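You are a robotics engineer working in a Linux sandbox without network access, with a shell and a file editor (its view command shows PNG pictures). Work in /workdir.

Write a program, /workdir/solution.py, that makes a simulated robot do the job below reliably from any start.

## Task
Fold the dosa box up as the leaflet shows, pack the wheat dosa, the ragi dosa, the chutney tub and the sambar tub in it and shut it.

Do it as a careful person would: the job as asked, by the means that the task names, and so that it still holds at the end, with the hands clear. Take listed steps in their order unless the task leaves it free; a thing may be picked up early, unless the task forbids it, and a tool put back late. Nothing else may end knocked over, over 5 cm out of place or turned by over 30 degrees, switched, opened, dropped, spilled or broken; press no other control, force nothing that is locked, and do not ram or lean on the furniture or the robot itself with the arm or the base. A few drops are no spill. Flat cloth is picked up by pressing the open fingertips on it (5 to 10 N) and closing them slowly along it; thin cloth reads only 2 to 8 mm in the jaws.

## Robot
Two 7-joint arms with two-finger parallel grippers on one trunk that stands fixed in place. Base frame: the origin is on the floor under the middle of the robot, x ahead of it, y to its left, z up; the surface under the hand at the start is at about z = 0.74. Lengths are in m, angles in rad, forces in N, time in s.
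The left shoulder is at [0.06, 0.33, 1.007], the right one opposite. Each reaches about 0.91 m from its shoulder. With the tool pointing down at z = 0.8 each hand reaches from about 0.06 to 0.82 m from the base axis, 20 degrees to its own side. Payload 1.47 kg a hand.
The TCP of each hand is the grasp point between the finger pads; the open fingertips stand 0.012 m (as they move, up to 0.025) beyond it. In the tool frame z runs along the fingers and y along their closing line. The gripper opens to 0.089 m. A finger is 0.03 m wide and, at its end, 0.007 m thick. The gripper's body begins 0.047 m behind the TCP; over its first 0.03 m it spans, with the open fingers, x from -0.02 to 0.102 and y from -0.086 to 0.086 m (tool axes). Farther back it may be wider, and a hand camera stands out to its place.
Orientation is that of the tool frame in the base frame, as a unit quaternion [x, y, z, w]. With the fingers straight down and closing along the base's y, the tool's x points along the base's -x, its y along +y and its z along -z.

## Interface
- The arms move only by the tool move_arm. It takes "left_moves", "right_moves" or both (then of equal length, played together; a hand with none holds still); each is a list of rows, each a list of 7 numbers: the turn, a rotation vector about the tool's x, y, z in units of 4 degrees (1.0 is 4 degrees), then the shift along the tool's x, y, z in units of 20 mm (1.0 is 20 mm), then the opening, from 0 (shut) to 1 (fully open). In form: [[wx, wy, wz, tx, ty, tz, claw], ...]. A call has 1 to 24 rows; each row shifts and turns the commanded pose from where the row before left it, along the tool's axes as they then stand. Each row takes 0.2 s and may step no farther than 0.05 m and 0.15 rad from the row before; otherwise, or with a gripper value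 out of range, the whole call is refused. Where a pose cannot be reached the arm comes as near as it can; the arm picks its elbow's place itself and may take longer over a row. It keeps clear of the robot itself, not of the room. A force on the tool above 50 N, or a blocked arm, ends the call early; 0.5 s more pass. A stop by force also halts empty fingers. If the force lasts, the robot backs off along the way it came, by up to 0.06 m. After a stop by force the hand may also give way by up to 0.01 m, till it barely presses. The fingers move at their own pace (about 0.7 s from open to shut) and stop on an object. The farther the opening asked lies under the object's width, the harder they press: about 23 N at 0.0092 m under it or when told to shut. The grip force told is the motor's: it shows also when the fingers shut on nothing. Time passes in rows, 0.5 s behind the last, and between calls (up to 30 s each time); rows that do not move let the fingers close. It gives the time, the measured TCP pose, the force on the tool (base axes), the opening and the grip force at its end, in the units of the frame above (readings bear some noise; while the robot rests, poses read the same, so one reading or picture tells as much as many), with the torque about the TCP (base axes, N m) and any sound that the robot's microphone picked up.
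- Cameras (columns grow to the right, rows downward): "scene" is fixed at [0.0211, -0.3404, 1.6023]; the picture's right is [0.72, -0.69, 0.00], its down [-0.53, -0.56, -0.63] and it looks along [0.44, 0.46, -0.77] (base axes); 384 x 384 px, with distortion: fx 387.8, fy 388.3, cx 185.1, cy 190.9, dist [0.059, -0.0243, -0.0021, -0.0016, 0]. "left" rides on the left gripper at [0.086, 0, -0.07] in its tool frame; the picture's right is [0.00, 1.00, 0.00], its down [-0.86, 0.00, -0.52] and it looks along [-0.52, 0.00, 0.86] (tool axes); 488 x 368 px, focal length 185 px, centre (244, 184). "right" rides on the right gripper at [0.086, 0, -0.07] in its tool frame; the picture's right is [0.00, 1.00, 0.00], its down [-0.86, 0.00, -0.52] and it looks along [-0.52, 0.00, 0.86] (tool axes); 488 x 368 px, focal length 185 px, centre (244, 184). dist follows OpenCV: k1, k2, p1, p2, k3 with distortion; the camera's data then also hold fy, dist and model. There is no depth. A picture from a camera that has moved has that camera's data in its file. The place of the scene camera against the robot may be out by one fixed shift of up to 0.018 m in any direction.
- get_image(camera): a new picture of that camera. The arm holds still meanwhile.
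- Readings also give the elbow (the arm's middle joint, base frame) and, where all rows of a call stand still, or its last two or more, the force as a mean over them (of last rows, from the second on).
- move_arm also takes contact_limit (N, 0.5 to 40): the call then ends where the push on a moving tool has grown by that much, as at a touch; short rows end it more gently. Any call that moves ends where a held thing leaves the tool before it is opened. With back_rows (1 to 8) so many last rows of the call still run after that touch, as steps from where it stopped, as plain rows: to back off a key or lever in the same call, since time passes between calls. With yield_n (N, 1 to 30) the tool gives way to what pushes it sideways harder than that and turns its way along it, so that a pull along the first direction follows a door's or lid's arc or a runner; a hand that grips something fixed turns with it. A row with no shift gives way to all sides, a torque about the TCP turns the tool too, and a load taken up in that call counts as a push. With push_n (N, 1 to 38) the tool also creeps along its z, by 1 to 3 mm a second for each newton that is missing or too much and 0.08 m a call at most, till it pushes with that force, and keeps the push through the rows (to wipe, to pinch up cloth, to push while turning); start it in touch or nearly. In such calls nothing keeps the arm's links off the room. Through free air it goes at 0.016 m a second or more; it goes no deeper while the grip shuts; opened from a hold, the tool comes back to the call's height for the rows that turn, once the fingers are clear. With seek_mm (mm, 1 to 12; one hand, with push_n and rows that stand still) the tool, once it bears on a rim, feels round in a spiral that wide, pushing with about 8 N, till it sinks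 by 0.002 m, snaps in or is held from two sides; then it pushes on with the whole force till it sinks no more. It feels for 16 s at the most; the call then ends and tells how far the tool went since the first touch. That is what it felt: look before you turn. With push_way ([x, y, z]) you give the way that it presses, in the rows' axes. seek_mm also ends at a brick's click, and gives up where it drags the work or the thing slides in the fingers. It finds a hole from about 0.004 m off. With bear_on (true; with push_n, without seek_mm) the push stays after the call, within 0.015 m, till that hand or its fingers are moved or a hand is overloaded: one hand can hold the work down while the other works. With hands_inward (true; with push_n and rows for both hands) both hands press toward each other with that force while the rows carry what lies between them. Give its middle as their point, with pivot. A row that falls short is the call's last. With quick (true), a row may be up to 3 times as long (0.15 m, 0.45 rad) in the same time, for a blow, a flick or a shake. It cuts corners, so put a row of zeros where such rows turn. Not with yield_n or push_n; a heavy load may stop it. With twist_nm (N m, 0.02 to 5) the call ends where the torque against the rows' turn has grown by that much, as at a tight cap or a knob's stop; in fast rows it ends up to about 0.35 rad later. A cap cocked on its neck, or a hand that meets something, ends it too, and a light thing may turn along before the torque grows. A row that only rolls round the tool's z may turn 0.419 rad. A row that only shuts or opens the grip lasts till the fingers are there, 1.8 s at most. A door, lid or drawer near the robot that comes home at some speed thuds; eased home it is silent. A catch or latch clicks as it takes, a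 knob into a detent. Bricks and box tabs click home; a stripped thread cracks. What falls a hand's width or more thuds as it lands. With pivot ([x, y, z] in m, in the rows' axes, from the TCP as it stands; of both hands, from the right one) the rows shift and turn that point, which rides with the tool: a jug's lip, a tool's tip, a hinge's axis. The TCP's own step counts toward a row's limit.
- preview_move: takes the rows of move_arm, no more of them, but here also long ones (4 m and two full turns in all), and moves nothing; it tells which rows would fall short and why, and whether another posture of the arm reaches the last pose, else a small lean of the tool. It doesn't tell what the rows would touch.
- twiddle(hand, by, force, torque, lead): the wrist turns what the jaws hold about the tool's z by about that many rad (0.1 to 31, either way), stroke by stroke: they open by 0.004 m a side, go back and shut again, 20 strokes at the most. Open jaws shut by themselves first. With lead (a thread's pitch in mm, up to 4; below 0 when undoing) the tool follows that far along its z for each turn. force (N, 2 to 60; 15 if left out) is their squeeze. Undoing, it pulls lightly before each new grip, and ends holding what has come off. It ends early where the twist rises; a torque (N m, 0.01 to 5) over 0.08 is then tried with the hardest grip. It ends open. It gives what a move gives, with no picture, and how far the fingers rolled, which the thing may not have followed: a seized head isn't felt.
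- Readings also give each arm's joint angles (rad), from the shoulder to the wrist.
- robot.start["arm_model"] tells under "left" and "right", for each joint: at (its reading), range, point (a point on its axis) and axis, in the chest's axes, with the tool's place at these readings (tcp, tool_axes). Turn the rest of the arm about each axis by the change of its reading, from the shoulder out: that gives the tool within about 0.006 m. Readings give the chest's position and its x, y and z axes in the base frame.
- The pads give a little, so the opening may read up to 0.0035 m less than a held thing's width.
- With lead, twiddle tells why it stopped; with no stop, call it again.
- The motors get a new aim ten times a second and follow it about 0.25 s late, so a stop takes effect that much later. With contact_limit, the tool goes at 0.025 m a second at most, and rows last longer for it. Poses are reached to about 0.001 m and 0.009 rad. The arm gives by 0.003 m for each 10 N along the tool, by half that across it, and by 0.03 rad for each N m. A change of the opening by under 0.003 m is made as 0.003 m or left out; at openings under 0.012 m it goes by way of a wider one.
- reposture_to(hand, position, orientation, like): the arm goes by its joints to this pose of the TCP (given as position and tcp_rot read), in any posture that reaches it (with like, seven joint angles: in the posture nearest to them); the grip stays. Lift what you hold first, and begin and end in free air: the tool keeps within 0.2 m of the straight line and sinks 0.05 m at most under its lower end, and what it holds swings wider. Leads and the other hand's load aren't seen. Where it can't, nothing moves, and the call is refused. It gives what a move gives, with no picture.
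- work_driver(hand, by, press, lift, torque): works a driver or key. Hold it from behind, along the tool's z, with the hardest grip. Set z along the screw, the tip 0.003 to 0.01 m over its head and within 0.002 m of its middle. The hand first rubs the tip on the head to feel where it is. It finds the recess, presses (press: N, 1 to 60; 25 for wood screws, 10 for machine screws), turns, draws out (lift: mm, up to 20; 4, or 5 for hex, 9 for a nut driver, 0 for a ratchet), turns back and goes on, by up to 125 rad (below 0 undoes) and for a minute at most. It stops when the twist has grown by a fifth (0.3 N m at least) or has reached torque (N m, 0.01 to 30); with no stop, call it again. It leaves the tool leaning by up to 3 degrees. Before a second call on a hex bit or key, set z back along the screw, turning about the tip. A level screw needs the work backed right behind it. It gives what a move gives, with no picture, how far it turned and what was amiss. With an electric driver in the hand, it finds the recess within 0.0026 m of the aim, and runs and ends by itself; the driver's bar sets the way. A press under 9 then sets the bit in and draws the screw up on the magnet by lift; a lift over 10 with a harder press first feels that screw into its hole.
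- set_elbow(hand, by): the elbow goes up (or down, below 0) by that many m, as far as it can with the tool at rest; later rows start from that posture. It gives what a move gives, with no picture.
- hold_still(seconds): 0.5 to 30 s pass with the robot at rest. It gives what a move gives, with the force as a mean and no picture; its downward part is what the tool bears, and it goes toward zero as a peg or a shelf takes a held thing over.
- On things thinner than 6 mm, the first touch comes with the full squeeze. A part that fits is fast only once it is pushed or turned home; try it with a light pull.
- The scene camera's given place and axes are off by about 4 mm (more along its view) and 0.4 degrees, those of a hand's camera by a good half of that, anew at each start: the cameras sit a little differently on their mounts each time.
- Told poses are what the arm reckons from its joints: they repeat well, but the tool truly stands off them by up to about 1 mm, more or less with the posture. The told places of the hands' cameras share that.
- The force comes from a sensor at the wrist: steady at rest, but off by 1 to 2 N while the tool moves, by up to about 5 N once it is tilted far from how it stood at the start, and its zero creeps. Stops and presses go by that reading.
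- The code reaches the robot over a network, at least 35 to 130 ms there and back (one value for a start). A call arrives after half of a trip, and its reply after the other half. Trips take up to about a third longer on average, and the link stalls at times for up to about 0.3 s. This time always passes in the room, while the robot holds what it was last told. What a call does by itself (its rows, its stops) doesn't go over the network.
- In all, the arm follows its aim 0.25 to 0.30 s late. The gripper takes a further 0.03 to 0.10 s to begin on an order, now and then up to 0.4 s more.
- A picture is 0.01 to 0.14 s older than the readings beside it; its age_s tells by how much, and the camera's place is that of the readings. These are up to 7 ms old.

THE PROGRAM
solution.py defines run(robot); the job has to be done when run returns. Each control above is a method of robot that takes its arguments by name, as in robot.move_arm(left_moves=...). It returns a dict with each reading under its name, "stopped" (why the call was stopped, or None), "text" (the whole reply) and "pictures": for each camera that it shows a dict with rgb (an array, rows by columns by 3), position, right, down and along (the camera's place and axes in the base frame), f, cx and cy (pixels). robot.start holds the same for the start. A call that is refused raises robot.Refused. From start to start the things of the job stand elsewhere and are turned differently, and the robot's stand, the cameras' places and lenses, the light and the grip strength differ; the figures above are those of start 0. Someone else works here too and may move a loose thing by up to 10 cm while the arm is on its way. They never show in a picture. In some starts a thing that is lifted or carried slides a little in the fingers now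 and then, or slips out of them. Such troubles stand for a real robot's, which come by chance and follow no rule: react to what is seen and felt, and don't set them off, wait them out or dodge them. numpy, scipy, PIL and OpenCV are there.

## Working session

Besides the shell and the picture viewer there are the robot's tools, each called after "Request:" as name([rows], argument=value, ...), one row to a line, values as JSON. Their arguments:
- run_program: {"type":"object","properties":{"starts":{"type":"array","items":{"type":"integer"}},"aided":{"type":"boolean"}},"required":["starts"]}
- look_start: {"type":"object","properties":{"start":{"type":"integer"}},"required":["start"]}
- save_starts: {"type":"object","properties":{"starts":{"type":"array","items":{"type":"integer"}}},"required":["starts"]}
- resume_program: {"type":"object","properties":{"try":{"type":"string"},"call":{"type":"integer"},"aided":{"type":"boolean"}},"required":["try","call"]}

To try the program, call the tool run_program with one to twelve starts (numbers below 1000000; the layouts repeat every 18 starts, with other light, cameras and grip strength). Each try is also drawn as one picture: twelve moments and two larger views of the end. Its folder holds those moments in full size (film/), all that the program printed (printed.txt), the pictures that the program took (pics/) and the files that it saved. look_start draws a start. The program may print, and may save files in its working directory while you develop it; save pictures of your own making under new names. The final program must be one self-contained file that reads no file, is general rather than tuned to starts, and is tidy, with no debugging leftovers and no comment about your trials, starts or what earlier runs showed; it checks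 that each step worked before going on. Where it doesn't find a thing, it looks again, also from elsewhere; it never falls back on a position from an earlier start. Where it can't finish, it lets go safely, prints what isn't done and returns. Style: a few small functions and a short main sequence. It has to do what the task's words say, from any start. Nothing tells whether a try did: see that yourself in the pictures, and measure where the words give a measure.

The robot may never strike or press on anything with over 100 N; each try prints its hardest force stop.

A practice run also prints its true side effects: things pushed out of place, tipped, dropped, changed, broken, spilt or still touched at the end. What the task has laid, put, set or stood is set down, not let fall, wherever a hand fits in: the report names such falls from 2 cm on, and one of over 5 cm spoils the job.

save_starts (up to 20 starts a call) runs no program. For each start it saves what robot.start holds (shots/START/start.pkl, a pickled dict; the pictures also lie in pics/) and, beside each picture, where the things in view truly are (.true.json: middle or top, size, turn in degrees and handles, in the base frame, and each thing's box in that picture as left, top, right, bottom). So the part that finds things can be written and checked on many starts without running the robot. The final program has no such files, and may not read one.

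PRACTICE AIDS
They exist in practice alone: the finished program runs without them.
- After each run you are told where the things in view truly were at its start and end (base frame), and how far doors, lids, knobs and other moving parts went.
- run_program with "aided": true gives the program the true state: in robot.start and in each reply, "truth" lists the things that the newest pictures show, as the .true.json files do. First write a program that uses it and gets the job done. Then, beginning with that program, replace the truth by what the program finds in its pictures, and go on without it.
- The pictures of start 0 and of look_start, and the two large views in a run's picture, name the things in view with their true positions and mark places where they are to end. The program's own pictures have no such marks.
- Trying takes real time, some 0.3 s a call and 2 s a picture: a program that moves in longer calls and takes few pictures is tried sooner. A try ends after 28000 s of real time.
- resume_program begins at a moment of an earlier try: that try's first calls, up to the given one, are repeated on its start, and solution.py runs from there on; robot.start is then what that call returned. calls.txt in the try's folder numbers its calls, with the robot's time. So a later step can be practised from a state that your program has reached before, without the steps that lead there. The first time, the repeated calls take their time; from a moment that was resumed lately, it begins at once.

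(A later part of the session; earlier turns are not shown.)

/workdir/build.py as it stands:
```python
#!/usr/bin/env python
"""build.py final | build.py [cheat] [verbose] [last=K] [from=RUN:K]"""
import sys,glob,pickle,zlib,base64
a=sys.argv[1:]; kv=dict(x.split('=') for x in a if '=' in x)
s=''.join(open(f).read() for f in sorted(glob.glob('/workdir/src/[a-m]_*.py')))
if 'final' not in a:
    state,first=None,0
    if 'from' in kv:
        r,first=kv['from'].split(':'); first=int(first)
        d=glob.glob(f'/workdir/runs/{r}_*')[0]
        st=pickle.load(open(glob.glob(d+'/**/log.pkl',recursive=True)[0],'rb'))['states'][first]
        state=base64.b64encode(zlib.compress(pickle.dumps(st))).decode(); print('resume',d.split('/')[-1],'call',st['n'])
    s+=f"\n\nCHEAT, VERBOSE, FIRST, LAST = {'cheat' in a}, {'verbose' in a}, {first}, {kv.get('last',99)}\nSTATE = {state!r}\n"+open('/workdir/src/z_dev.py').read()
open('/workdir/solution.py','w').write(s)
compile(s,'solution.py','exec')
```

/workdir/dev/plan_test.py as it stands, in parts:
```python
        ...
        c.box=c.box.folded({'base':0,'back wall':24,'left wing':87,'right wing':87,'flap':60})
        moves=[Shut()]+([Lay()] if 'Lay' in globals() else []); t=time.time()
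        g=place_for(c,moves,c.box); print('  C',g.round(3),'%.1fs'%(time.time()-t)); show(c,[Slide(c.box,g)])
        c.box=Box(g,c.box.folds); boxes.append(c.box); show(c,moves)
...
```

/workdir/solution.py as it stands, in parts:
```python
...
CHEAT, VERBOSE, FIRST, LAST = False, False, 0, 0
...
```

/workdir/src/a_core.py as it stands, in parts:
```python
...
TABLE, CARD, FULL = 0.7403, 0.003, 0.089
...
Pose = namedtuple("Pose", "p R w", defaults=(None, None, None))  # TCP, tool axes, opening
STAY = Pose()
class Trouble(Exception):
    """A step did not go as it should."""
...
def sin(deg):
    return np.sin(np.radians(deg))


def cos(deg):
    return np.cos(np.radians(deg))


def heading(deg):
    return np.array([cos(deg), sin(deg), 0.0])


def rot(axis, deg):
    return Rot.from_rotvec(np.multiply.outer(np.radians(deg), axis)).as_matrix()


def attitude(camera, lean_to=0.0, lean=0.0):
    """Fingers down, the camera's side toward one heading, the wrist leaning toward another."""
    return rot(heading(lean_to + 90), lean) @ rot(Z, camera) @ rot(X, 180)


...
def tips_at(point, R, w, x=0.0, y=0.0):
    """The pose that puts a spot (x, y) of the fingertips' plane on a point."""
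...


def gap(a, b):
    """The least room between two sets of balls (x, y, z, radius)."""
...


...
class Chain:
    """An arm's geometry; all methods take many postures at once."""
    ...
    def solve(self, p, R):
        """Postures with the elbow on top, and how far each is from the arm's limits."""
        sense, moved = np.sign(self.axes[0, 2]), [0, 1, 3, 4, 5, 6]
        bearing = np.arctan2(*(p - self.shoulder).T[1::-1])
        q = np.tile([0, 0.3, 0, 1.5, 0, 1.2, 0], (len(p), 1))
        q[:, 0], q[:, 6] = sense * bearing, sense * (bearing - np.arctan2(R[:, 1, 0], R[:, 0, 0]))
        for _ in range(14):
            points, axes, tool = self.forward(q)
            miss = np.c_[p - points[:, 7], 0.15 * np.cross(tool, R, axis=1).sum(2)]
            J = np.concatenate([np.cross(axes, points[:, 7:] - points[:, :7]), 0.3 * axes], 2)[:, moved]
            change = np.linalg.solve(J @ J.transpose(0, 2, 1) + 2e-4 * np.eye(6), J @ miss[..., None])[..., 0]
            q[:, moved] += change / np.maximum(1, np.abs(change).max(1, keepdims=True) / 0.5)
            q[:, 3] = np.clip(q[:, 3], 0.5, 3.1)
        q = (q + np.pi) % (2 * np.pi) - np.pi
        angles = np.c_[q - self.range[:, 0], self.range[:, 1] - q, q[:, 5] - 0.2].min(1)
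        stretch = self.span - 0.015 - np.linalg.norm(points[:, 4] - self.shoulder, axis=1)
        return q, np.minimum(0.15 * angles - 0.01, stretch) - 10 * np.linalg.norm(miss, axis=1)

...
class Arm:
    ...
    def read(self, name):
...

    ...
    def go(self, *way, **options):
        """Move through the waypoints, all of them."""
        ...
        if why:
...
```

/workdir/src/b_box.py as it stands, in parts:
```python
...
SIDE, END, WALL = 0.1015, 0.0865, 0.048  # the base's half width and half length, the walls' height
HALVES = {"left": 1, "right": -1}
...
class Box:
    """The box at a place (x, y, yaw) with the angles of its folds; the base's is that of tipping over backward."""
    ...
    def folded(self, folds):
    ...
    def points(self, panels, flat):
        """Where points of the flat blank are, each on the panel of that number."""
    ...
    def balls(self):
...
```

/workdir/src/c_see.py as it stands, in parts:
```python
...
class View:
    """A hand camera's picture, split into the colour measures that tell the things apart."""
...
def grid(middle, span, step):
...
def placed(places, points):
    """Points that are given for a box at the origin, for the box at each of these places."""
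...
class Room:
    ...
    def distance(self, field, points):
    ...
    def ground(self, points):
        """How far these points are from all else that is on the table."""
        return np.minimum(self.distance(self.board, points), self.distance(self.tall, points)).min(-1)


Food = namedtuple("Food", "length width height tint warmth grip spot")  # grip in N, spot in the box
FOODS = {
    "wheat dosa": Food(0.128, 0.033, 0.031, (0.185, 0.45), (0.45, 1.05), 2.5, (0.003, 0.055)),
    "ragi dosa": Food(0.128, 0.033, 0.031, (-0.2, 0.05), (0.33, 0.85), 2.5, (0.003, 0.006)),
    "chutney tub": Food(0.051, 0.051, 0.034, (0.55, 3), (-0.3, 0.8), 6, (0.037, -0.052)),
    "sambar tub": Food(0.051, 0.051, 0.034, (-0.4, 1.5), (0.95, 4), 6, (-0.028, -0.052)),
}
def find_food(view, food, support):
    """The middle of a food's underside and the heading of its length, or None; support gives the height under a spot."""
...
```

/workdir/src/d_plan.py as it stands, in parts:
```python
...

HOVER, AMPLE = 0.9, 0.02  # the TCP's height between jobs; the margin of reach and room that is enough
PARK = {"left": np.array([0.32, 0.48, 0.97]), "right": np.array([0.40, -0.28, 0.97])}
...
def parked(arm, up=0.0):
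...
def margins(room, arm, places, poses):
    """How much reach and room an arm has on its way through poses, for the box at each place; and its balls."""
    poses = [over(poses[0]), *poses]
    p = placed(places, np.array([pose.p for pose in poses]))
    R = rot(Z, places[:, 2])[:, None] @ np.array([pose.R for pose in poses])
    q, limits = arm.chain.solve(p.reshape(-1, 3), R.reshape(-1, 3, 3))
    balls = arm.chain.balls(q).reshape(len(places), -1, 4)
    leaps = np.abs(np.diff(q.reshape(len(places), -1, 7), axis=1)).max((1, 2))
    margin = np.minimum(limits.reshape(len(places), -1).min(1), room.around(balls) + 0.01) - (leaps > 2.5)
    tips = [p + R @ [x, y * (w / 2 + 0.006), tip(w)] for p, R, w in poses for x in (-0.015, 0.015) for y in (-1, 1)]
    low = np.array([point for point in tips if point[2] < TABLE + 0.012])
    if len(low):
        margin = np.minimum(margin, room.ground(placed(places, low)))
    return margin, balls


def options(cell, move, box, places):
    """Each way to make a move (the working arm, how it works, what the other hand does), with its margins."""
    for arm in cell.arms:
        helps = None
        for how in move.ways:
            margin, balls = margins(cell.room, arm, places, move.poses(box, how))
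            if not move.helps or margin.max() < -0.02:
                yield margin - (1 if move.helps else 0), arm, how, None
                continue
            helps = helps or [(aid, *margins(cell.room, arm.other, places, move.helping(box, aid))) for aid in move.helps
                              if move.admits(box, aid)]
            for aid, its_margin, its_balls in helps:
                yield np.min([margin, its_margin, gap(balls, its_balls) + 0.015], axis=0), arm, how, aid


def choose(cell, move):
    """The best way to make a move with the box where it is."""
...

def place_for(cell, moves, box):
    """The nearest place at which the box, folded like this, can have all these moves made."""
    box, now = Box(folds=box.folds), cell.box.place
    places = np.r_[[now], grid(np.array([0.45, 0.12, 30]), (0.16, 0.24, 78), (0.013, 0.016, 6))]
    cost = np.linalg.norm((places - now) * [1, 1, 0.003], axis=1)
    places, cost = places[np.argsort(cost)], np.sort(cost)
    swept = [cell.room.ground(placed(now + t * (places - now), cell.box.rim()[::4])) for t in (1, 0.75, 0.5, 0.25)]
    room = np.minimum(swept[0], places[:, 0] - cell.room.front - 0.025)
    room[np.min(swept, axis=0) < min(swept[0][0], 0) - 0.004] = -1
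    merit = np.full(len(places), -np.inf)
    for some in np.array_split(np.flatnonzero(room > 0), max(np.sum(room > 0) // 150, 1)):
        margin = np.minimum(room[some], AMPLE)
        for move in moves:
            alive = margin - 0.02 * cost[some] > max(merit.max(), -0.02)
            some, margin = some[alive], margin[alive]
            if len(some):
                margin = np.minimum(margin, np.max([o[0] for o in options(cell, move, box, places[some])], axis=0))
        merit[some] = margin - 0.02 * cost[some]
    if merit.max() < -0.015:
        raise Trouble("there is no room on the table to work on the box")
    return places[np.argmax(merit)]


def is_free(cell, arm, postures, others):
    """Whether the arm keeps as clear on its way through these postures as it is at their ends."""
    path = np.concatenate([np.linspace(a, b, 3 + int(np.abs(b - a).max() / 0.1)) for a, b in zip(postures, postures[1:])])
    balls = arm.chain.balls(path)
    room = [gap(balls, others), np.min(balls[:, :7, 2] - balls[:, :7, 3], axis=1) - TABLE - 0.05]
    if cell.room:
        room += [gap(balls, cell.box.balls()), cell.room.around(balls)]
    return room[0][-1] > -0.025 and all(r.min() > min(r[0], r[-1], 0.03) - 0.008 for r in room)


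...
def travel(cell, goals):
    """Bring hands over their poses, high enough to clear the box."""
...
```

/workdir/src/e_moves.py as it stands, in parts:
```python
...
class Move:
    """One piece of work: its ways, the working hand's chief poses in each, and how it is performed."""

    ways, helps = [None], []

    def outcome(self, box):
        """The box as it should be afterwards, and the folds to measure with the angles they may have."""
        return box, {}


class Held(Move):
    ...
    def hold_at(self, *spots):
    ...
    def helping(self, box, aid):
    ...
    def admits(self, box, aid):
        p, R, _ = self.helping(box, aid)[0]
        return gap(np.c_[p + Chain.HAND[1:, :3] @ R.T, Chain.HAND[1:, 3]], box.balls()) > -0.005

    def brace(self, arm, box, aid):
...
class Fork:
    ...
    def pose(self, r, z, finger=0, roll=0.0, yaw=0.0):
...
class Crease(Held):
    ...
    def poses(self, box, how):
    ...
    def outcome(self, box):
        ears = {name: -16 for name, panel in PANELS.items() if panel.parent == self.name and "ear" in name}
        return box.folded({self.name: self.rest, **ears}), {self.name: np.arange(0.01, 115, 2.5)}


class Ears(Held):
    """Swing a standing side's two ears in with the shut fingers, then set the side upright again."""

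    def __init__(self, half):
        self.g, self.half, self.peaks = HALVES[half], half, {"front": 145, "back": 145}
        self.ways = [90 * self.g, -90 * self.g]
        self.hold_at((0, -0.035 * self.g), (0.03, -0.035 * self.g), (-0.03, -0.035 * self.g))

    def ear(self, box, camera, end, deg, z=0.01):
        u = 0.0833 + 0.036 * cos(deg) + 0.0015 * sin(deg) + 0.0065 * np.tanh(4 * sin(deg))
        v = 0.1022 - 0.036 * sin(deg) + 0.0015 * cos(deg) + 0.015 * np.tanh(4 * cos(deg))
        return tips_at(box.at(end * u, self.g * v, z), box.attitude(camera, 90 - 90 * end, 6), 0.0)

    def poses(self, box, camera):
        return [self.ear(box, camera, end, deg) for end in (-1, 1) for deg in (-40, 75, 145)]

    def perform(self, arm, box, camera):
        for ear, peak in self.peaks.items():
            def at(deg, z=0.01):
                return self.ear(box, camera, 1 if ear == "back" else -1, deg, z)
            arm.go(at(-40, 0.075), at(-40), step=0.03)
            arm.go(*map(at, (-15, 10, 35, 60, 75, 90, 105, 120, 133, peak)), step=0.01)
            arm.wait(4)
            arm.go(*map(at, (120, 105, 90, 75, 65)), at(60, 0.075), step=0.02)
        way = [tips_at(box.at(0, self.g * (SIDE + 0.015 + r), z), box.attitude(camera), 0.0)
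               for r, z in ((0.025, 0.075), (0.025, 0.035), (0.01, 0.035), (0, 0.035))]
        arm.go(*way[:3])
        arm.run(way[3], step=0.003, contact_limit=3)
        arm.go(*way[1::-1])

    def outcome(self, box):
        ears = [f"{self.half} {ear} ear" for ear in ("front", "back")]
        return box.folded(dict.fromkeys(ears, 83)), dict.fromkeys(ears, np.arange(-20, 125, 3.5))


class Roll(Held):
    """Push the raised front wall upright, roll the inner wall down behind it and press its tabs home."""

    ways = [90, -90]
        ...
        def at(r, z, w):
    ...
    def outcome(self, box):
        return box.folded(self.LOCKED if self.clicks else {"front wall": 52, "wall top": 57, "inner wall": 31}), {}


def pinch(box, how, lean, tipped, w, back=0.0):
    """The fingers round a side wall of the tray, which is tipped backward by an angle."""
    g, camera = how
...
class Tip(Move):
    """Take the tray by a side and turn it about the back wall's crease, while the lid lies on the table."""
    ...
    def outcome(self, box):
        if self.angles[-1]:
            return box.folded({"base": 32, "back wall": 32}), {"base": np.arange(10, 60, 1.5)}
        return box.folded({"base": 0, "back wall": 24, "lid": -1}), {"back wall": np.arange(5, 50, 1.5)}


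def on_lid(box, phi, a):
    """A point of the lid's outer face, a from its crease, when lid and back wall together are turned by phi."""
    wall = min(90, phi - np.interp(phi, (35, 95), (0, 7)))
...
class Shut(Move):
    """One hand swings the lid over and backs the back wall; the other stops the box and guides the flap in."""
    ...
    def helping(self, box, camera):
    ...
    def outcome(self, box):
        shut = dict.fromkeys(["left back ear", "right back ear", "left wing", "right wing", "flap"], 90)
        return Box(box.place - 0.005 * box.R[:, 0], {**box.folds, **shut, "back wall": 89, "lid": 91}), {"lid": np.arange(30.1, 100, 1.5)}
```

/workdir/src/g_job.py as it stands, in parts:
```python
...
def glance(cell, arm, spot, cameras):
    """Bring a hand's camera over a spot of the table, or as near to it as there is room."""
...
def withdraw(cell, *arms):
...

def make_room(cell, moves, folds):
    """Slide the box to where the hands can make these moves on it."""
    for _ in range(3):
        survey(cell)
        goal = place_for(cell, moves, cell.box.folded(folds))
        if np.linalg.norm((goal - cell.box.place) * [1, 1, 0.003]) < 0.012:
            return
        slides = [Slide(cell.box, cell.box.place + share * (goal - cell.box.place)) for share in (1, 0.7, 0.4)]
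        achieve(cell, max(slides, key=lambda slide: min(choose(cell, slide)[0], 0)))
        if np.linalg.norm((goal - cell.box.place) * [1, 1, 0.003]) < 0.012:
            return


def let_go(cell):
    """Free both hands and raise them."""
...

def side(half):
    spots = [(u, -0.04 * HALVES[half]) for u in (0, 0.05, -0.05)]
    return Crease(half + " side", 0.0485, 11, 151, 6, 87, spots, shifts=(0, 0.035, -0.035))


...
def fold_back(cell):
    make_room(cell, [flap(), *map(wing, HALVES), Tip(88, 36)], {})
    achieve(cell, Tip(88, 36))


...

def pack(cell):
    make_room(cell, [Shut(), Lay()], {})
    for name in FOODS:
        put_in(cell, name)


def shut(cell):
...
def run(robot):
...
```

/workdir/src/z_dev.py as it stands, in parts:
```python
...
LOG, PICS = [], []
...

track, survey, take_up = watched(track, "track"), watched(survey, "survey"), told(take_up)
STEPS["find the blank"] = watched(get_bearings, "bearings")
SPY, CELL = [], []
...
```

```bash
cd /workdir; python - <<'EOF'
p='src/a_core.py'; s=open(p).read()
s=s.replace('''def rot(axis, deg):
    return Rot.from_rotvec(np.multiply.outer(np.radians(deg), axis)).as_matrix()
''','''def rot(axis, deg):
    x, y, z = axis
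    K = np.array([[0, -z, y], [z, 0, -x], [-y, x, 0]])
    return np.eye(3) + np.multiply.outer(sin(deg), K) + np.multiply.outer(1 - cos(deg), K @ K)
''')
s=s.replace("for _ in range(14):","for _ in range(10):")
open(p,'w').write(s)

p='src/c_see.py'; s=open(p).read()
s=s.replace('''        return np.minimum(self.distance(self.board, points), self.distance(self.tall, points)).min(-1)
''','''        return np.minimum(self.distance(self.board, points), self.distance(self.tall, points)).min(-1)

    def inboard(self, points):
        """How far these points are from the table's front edge."""
        return points[..., 0].min(-1) - self.front
''')
open(p,'w').write(s)

p='src/d_plan.py'; s=open(p).read()
s=s.replace("HOVER, AMPLE = 0.9, 0.02","HOVER, AMPLE = 0.9, 0.015")
s=s.replace('''        margin = np.minimum(margin, room.ground(placed(places, low)))
''','''        margin = np.min([margin, room.ground(placed(places, low)), room.inboard(placed(places, low))], axis=0)
''')
a=s.index("def place_for"); b=s.index("def is_free")
s=s[:a]+'''def best_place(cell, moves, box, places):
    """Of these places the one that best unites room for the moves with a short and free slide; and its merit."""
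    now, rim = cell.box.place, cell.box.rim()[::4] - cell.box.o
    swept = [cell.room.ground(placed(now + t * (places - now), rim @ cell.box.R)) for t in (0, 0.25, 0.5, 0.75, 1)]
    room = np.minimum(swept[-1], cell.room.inboard(placed(places, np.array([0 * X, 0.2 * X]))) - 0.06)
    room[np.min(swept, axis=0) < np.minimum(swept[0], 0) - 0.004] = -1
    cost = 0.02 * apart(places, now)
    merit, order = np.full(len(places), -0.02), np.argsort(cost)
    for some in np.array_split(order[room[order] > 0], np.sum(room > 0) // 40 + 1):
        margin = np.minimum(room[some], AMPLE)
        for move in moves:
            alive = margin - cost[some] > merit.max()
            some, margin = some[alive], margin[alive]
            if len(some):
                margin = np.minimum(margin, np.max([o[0] for o in options(cell, move, box, places[some])], axis=0))
        merit[some] = margin - cost[some]
    return places[np.argmax(merit)], merit.max()


def place_for(cell, moves, box):
    """The nearest place at which the box, folded like this, can have all these moves made."""
    step, box = np.array([0.03, 0.03, 12]), Box(folds=box.folds)
    places = grid(cell.box.place, (0.24, 0.24, 108), step)
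    for finer in (2, 4):
        place, merit = best_place(cell, moves, box, places)
        places = grid(place, step / finer, step / finer)
    place, merit = best_place(cell, moves, box, places)
    if merit < -0.015:
        raise Trouble("there is no room on the table to work on the box")
    return place


def apart(places, place):
    return np.linalg.norm((places - place) * [1, 1, 0.003], axis=-1)


'''+s[b:]
open(p,'w').write(s)

p='src/e_moves.py'; s=open(p).read()
a=s.index("class Ears"); b=s.index("    def poses(self, box, camera):\n        return [self.ear")
s=s[:a]+'''class Ears(Held):
    """Swing a standing side's two ears in with the shut fingers, then set the side upright again."""

    def __init__(self, half):
        self.g, self.half, self.peaks = HALVES[half], half, {"front": 145, "back": 145}
        self.ways = [self.g * camera for camera in (90, 45, 135, 0, 180, -90, -45, -135)]
        self.hold_at(*[(u, -0.045 * self.g) for u in (0, 0.04, -0.04)])

    def against(self, box, camera, spot, normal, lean_to=0, lean=0):
        """The shut fingertips beside a spot of the card that faces this way."""
        block = attitude(camera)
        aside = block @ (np.tanh(4 * normal @ block) * [0.015, 0.0065, 0])
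        return tips_at(box.at(*(spot + CARD / 2 * normal + aside)), box.attitude(camera, lean_to, lean), 0.0)

    def ear(self, box, camera, end, deg, z=0.01):
        mirror = np.array([end, self.g, 1])
        spot = np.array([0.0833, 0.1022, z]) + 0.036 * heading(-deg)
        return self.against(box, camera, mirror * spot, mirror * heading(90 - deg), 90 - 90 * end, 6)

'''+s[b:]
s=s.replace('''        way = [tips_at(box.at(0, self.g * (SIDE + 0.015 + r), z), box.attitude(camera), 0.0)
''','''        way = [self.against(box, camera, np.array([0, self.g * (0.1 + r), z]), self.g * Y)
''')
open(p,'w').write(s)

p='src/g_job.py'; s=open(p).read()
s=s.replace("np.linalg.norm((goal - cell.box.place) * [1, 1, 0.003])","apart(goal, cell.box.place)")
open(p,'w').write(s)
EOF
time python dev/plan_test.py 046_start0 046_start1 046_start6
```

```text
046_start0 [  0.447   0.209 -15.167] front 0.22000000000000003
     left side 36 l(False, 0) | right side 45 r(True, -0.035)
  A [  0.522   0.164 -33.167] 23.5s
     Slide 40 l(-1, 0)
     left side 16 l(True, -0.035)
     front wall 17 l(False, 0) | left side 16 l(True, -0.035) | Ears 15 l90 | Ears 24 r-45 | Roll 19 l-90
  B [  0.477   0.329 -63.167] 7.5s
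     Slide 29 l(-1, 0)
     Tip 33 l(-1, 0)
     flap 23 r(False, 0) | left wing 18 l(False, 0) | right wing 20 r(False, 0) | Tip 26 l(-1, 0)
  C [  0.439   0.307 -72.167] 0.9s
     Slide 28 l(-1, 0)
     Shut 18 r90
046_start1 [ 0.571  0.181 98.069] front 0.41000000000000003
     left side -1026 l(False, 0.035) | right side 10 l(True, 0.035)
  TROUBLE there is no room on the table to work on the box
046_start6 [  0.507   0.193 -28.133] front 0.27
     left side 35 l(True, 0.035) | right side 38 r(True, -0.035)
  A [  0.537   0.193 -28.133] 18.0s
     Slide 47 l(-1, 0)
     left side 19 l(True, -0.035)
     front wall 17 l(False, 0) | left side 19 l(True, -0.035) | Ears 15 l90 | Ears 22 r-45 | Roll 19 l-90
  B [  0.469   0.366 -64.133] 7.5s
     Slide 28 l(-1, 0)
     Tip 37 l(-1, 0)
     flap 16 r(False, 0) | left wing 22 l(False, 0) | right wing 31 r(False, 0) | Tip 32 l(-1, 0)
  C [  0.439   0.306 -70.133] 1.0s
     Slide 28 l(-1, 180)
     Shut 16 r90
real	1m16.350s
user	1m12.612s
sys	0m0.638s
```

View /tmp/m.png

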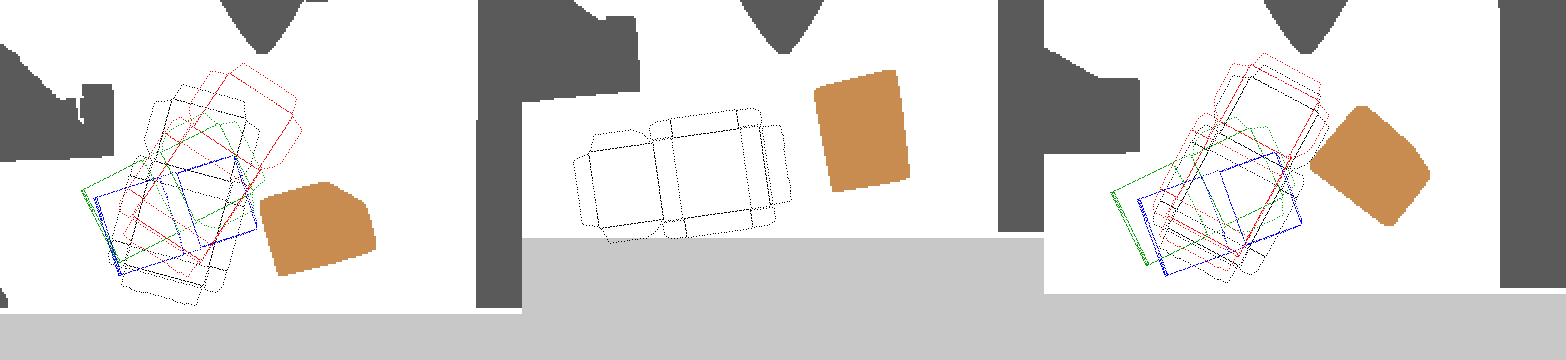

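```bash
cd /workdir; cat >> src/e_moves.py <<'EOF'


def holding(food, point, camera):
    """The open fingers round a food whose underside is at this point."""
    return tips_at(point + 0.004 * Z, attitude(camera), food.width)._replace(w=food.width + 0.019)


class Lay(Move):
    """Set the foods down in the tray, with the camera away from the lid."""

    def __init__(self, arm):
        self.hands = [arm.side]

    def poses(self, box, how):
        return [holding(food, box.at(*food.spot, CARD), box.place[2] + 180) for food in FOODS.values()]


class Carry(Move):
    """Take a food and carry it, just over the walls' height and round the lid, to over its spot in the tray."""

    HEIGHT = 0.057

    def __init__(self, arm, box, food, point, turn):
        self.hands, self.food, self.point = [arm.side], food, point
        cameras = turn + np.arange(0, 360, 180 if food.length > food.width else 30)
        self.ways = sorted(cameras, key=lambda camera: abs(self.turn(box, camera)))
        self.ways = [camera for camera in self.ways if fits_beside(box, holding(food, point, camera))] or self.ways

    def turn(self, box, camera):
        return (box.place[2] - camera) % 360 - 180

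    def poses(self, box, camera):
        (u, v, _), spot = (self.point - box.o) @ box.R, self.food.spot
        aside = np.copysign(max(abs(v), 0.19), v)
        round_lid = u > 0.03 and not in_tray(box, self.point)
        via = [(u, aside), (0, aside)] if round_lid else np.linspace((u, v), spot, 4)[1:3]
        return [holding(self.food, self.point, camera)] + [
            holding(self.food, box.at(*place, self.HEIGHT), camera + share * self.turn(box, camera))
            for place, share in zip([(u, v), *via, spot], (0, 0.5, 1, 1))]

    def perform(self, arm, box, camera):
        around, *way = self.poses(box, camera)
        arm.go(around, contact_limit=4)
        for w in np.arange(self.food.width + 0.0033, self.food.width - 0.012, -0.0031):
            arm.go(Pose(w=w), STAY)
            if arm.read("gripper_force") > self.food.grip:
                break
        else:
            raise Trouble("the fingers found nothing to hold")
        arm.go(*[pose._replace(w=None) for pose in way], step=0.025, carrying=True)


def in_tray(box, point):
    return np.all(np.abs((point - box.o) @ box.R)[:2] < (END, SIDE))


def set_down(arm, pose):
    """Lower what the hand holds till it stands, and let go of it."""
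    arm.go(Pose(pose.p + 0.012 * Z, pose.R), step=0.025, carrying=True)
    arm.run(Pose(pose.p - 0.001 * Z), step=0.003, contact_limit=2.5, carrying=True)
    arm.go(Pose(w=arm.aim.w + 0.012))
EOF
python - <<'EOF'
p='/workdir/src/e_moves.py'; s=open(p).read()
s=s.replace('''    ways, helps = [None], []

    def outcome(self, box):
        """The box as it should be afterwards, and the folds to measure with the angles they may have."""
        return box, {}
''','''    ways, helps, hands = [None], [], list(HALVES)

    def outcome(self, box):
        """The box as it should be afterwards, and the folds to measure with the angles they may have."""
        return box, {}

    def done(self, box):
        return True


def fits_beside(box, pose):
    """Whether the hand's body is clear of the box."""
    return gap(np.c_[pose.p + Chain.HAND[1:, :3] @ pose.R.T, Chain.HAND[1:, 3]], box.balls()) > -0.005
''')
s=s.replace('''        p, R, _ = self.helping(box, aid)[0]
        return gap(np.c_[p + Chain.HAND[1:, :3] @ R.T, Chain.HAND[1:, 3]], box.balls()) > -0.005
''','''        return fits_beside(box, *self.helping(box, aid))
''')
s=s.replace('''        return box.folded({self.name: self.rest, **ears}), {self.name: np.arange(0.01, 115, 2.5)}
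''','''        return box.folded({self.name: self.rest, **ears}), {self.name: np.arange(0.01, 115, 2.5)}

    def done(self, box):
        return box.folds[self.name] > self.rest - 10
''')
s=s.replace('''        return box.folded(dict.fromkeys(ears, 83)), dict.fromkeys(ears, np.arange(-20, 125, 3.5))
''','''        return box.folded(dict.fromkeys(ears, 83)), dict.fromkeys(ears, np.arange(-20, 125, 3.5))

    def done(self, box):
        self.peaks = {ear: peak for ear, peak in self.peaks.items() if box.folds[f"{self.half} {ear} ear"] < 74}
        return not self.peaks
''')
s=s.replace('''"inner wall": 31}), {}
''','''"inner wall": 31}), {}

    def done(self, box):
        return self.clicks > 0
''')
s=s.replace('''{"back wall": np.arange(5, 50, 1.5)}
''','''{"back wall": np.arange(5, 50, 1.5)}

    def done(self, box):
        return box.folds["back wall"] > 12
''')
s=s.replace('''{"lid": np.arange(30.1, 100, 1.5)}
''','''{"lid": np.arange(30.1, 100, 1.5)}

    def done(self, box):
        return box.folds["lid"] > 85
''')
open(p,'w').write(s)

p='/workdir/src/d_plan.py'; s=open(p).read()
s=s.replace('''    for arm in cell.arms:
        helps = None
''','''    for arm in [arm for arm in cell.arms if arm.side in move.hands]:
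        helps = None
''')
s=s.replace("def best_place(cell, moves, box, places):","def best_place(cell, moves, box, places, clear):")
s=s.replace("room = np.minimum(swept[-1], cell","room = np.minimum(swept[-1] - clear, cell")
s=s.replace("def place_for(cell, moves, box):","def place_for(cell, moves, box, clear=0.0):")
s=s.replace("best_place(cell, moves, box, places)\n","best_place(cell, moves, box, places, clear)\n")
open(p,'w').write(s)

p='/workdir/src/g_job.py'; s=open(p).read()
s=s.replace("def make_room(cell, moves, folds):","def make_room(cell, moves, folds=(), clear=0.0):")
s=s.replace("place_for(cell, moves, cell.box.folded(folds))","place_for(cell, moves, cell.box.folded(dict(folds)), clear)")
s=s.replace("Tip(88, 36)], {})","Tip(88, 36)])")
s=s.replace('''def pack(cell):
    make_room(cell, [Shut(), Lay()], {})
    for name in FOODS:
        put_in(cell, name)
''','''def pack(cell):
    arm = min(cell.arms, key=lambda arm: np.linalg.norm(arm.chain.shoulder - cell.room.board_middle))
    make_room(cell, [Lay(arm), Shut()], clear=0.03)
    for name in FOODS:
        put_in(cell, arm, name)
''')
s=s.replace('''def side(half):''','''def spot_food(cell, view, food):
    def support(point):
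        on_board = cell.room.distance(cell.room.board, point[None])[0] < 0
        return TABLE + (CARD if in_tray(cell.box, point) else 0.01 if on_board else 0)

    return find_food(view, food, support)


def locate(cell, arm, name):
    """Look for a food from here, then from over the board and the tray, then from high up."""
    for spot in (None, cell.room.board_middle, cell.box.o):
        if spot is not None:
            glance(cell, arm, spot, (150, 120, 90, 180))
        found = spot_food(cell, View(arm), FOODS[name])
        if found:
            return found
    for view in survey(cell):
        found = spot_food(cell, view, FOODS[name])
        if found:
            return found
    raise Trouble(f"the {name} is not to be seen")


def is_packed(box, food, point, turn):
    askew = abs(sin(turn - box.place[2])) * (food.length - food.width) / 2
    return np.all(np.abs(((point - box.o) @ box.R)[:2] - food.spot) + askew < 0.014)


def fetch(cell, arm, food, found):
    """Look at a food from close by, following it if it strays; then take it and set it down in the tray."""
    for _ in range(3):
        move = Carry(arm, cell.box, food, *found)
        margin, _, camera, _ = choose(cell, move)
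        if margin < -0.02:
            break
        around = move.poses(cell.box, camera)[0]
        travel(cell, {arm: around, arm.other: parked(arm.other)})
        arm.go(Pose(around.p + 0.055 * Z, around.R), STAY)
        before, found = found, spot_food(cell, View(arm), food)
        if not found:
            break
        if np.linalg.norm(found[0] - before[0]) < 0.012:
            move = Carry(arm, cell.box, food, *found)
            move.perform(arm, cell.box, max(move.ways, key=lambda way: cos(way - camera)))
            track(cell, [arm])
            return set_down(arm, holding(food, cell.box.at(*food.spot, CARD), cell.box.place[2] + 180))
    raise Trouble("the hand cannot get at the food")


def put_in(cell, arm, name):
    """Pack a food, until it is seen lying at its spot in the tray."""
    for _ in range(6):
        found = locate(cell, arm, name)
        if is_packed(cell.box, FOODS[name], *found):
            return
        try:
            fetch(cell, arm, FOODS[name], found)
            withdraw(cell, arm)
            track(cell, [arm])
        except Trouble as trouble:
            print("Trying again:", trouble)
            let_go(cell)
    raise Trouble(f"the {name} does not get into the box")


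def side(half):''')
open(p,'w').write(s)

p='/workdir/src/z_dev.py'; s=open(p).read()
s=s.replace('''track, survey, take_up =''','''def spied(f):
    def g(cell, view, food):
        out = f(cell, view, food)
        name = [k for k in FOODS if FOODS[k] is food][0]
        t = PICS[-1]["truth"].get(name)
        LOG.append(dict(tag="food", name=name, pics=[len(PICS) - 1], mounts={arm.side: arm.mount.copy() for arm in cell.arms}, prior=(cell.box.place, cell.box.folds)))
        print("  #%d food[%d] %s" % (SPY[0].n, len(LOG) - 1, name), out and (np.round(out[0], 3), round(out[1])), "true", t and (t["centre"], t["yaw"], t["tilt"]))
        if CHEAT:
            return t and (np.r_[t["centre"][:2], t["foot_top_z"][0] + 0.0003], t["yaw"])
        return out
    return g


spot_food = spied(spot_food)
track, survey, take_up =''')
open(p,'w').write(s)
p='/workdir/dev/plan_test.py'; s=open(p).read()
s=s.replace("moves=[Shut()]+([Lay()] if 'Lay' in globals() else []); t=time.time()\n        g=place_for(c,moves,c.box)","moves=[Lay(c.arms[1]),Shut()]; t=time.time()\n        g=place_for(c,moves,c.box,.03)")
open(p,'w').write(s)
EOF
python dev/plan_test.py 046_start0 046_start6 | grep -A3 " C \|TROUBLE"; ./build.py cheat verbose
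```

```text
  C [ 0.319  0.187 11.833] 1.2s
     Slide 29 l(-1, 0)
     Lay 56 rNone | Shut 16 l-90
046_start6 [  0.507   0.193 -28.133] front 0.27
--
  C [  0.387   0.231 -88.133] 1.1s
     Slide 10 l(-1, 180)
     Lay 16 rNone | Shut 36 r90
```

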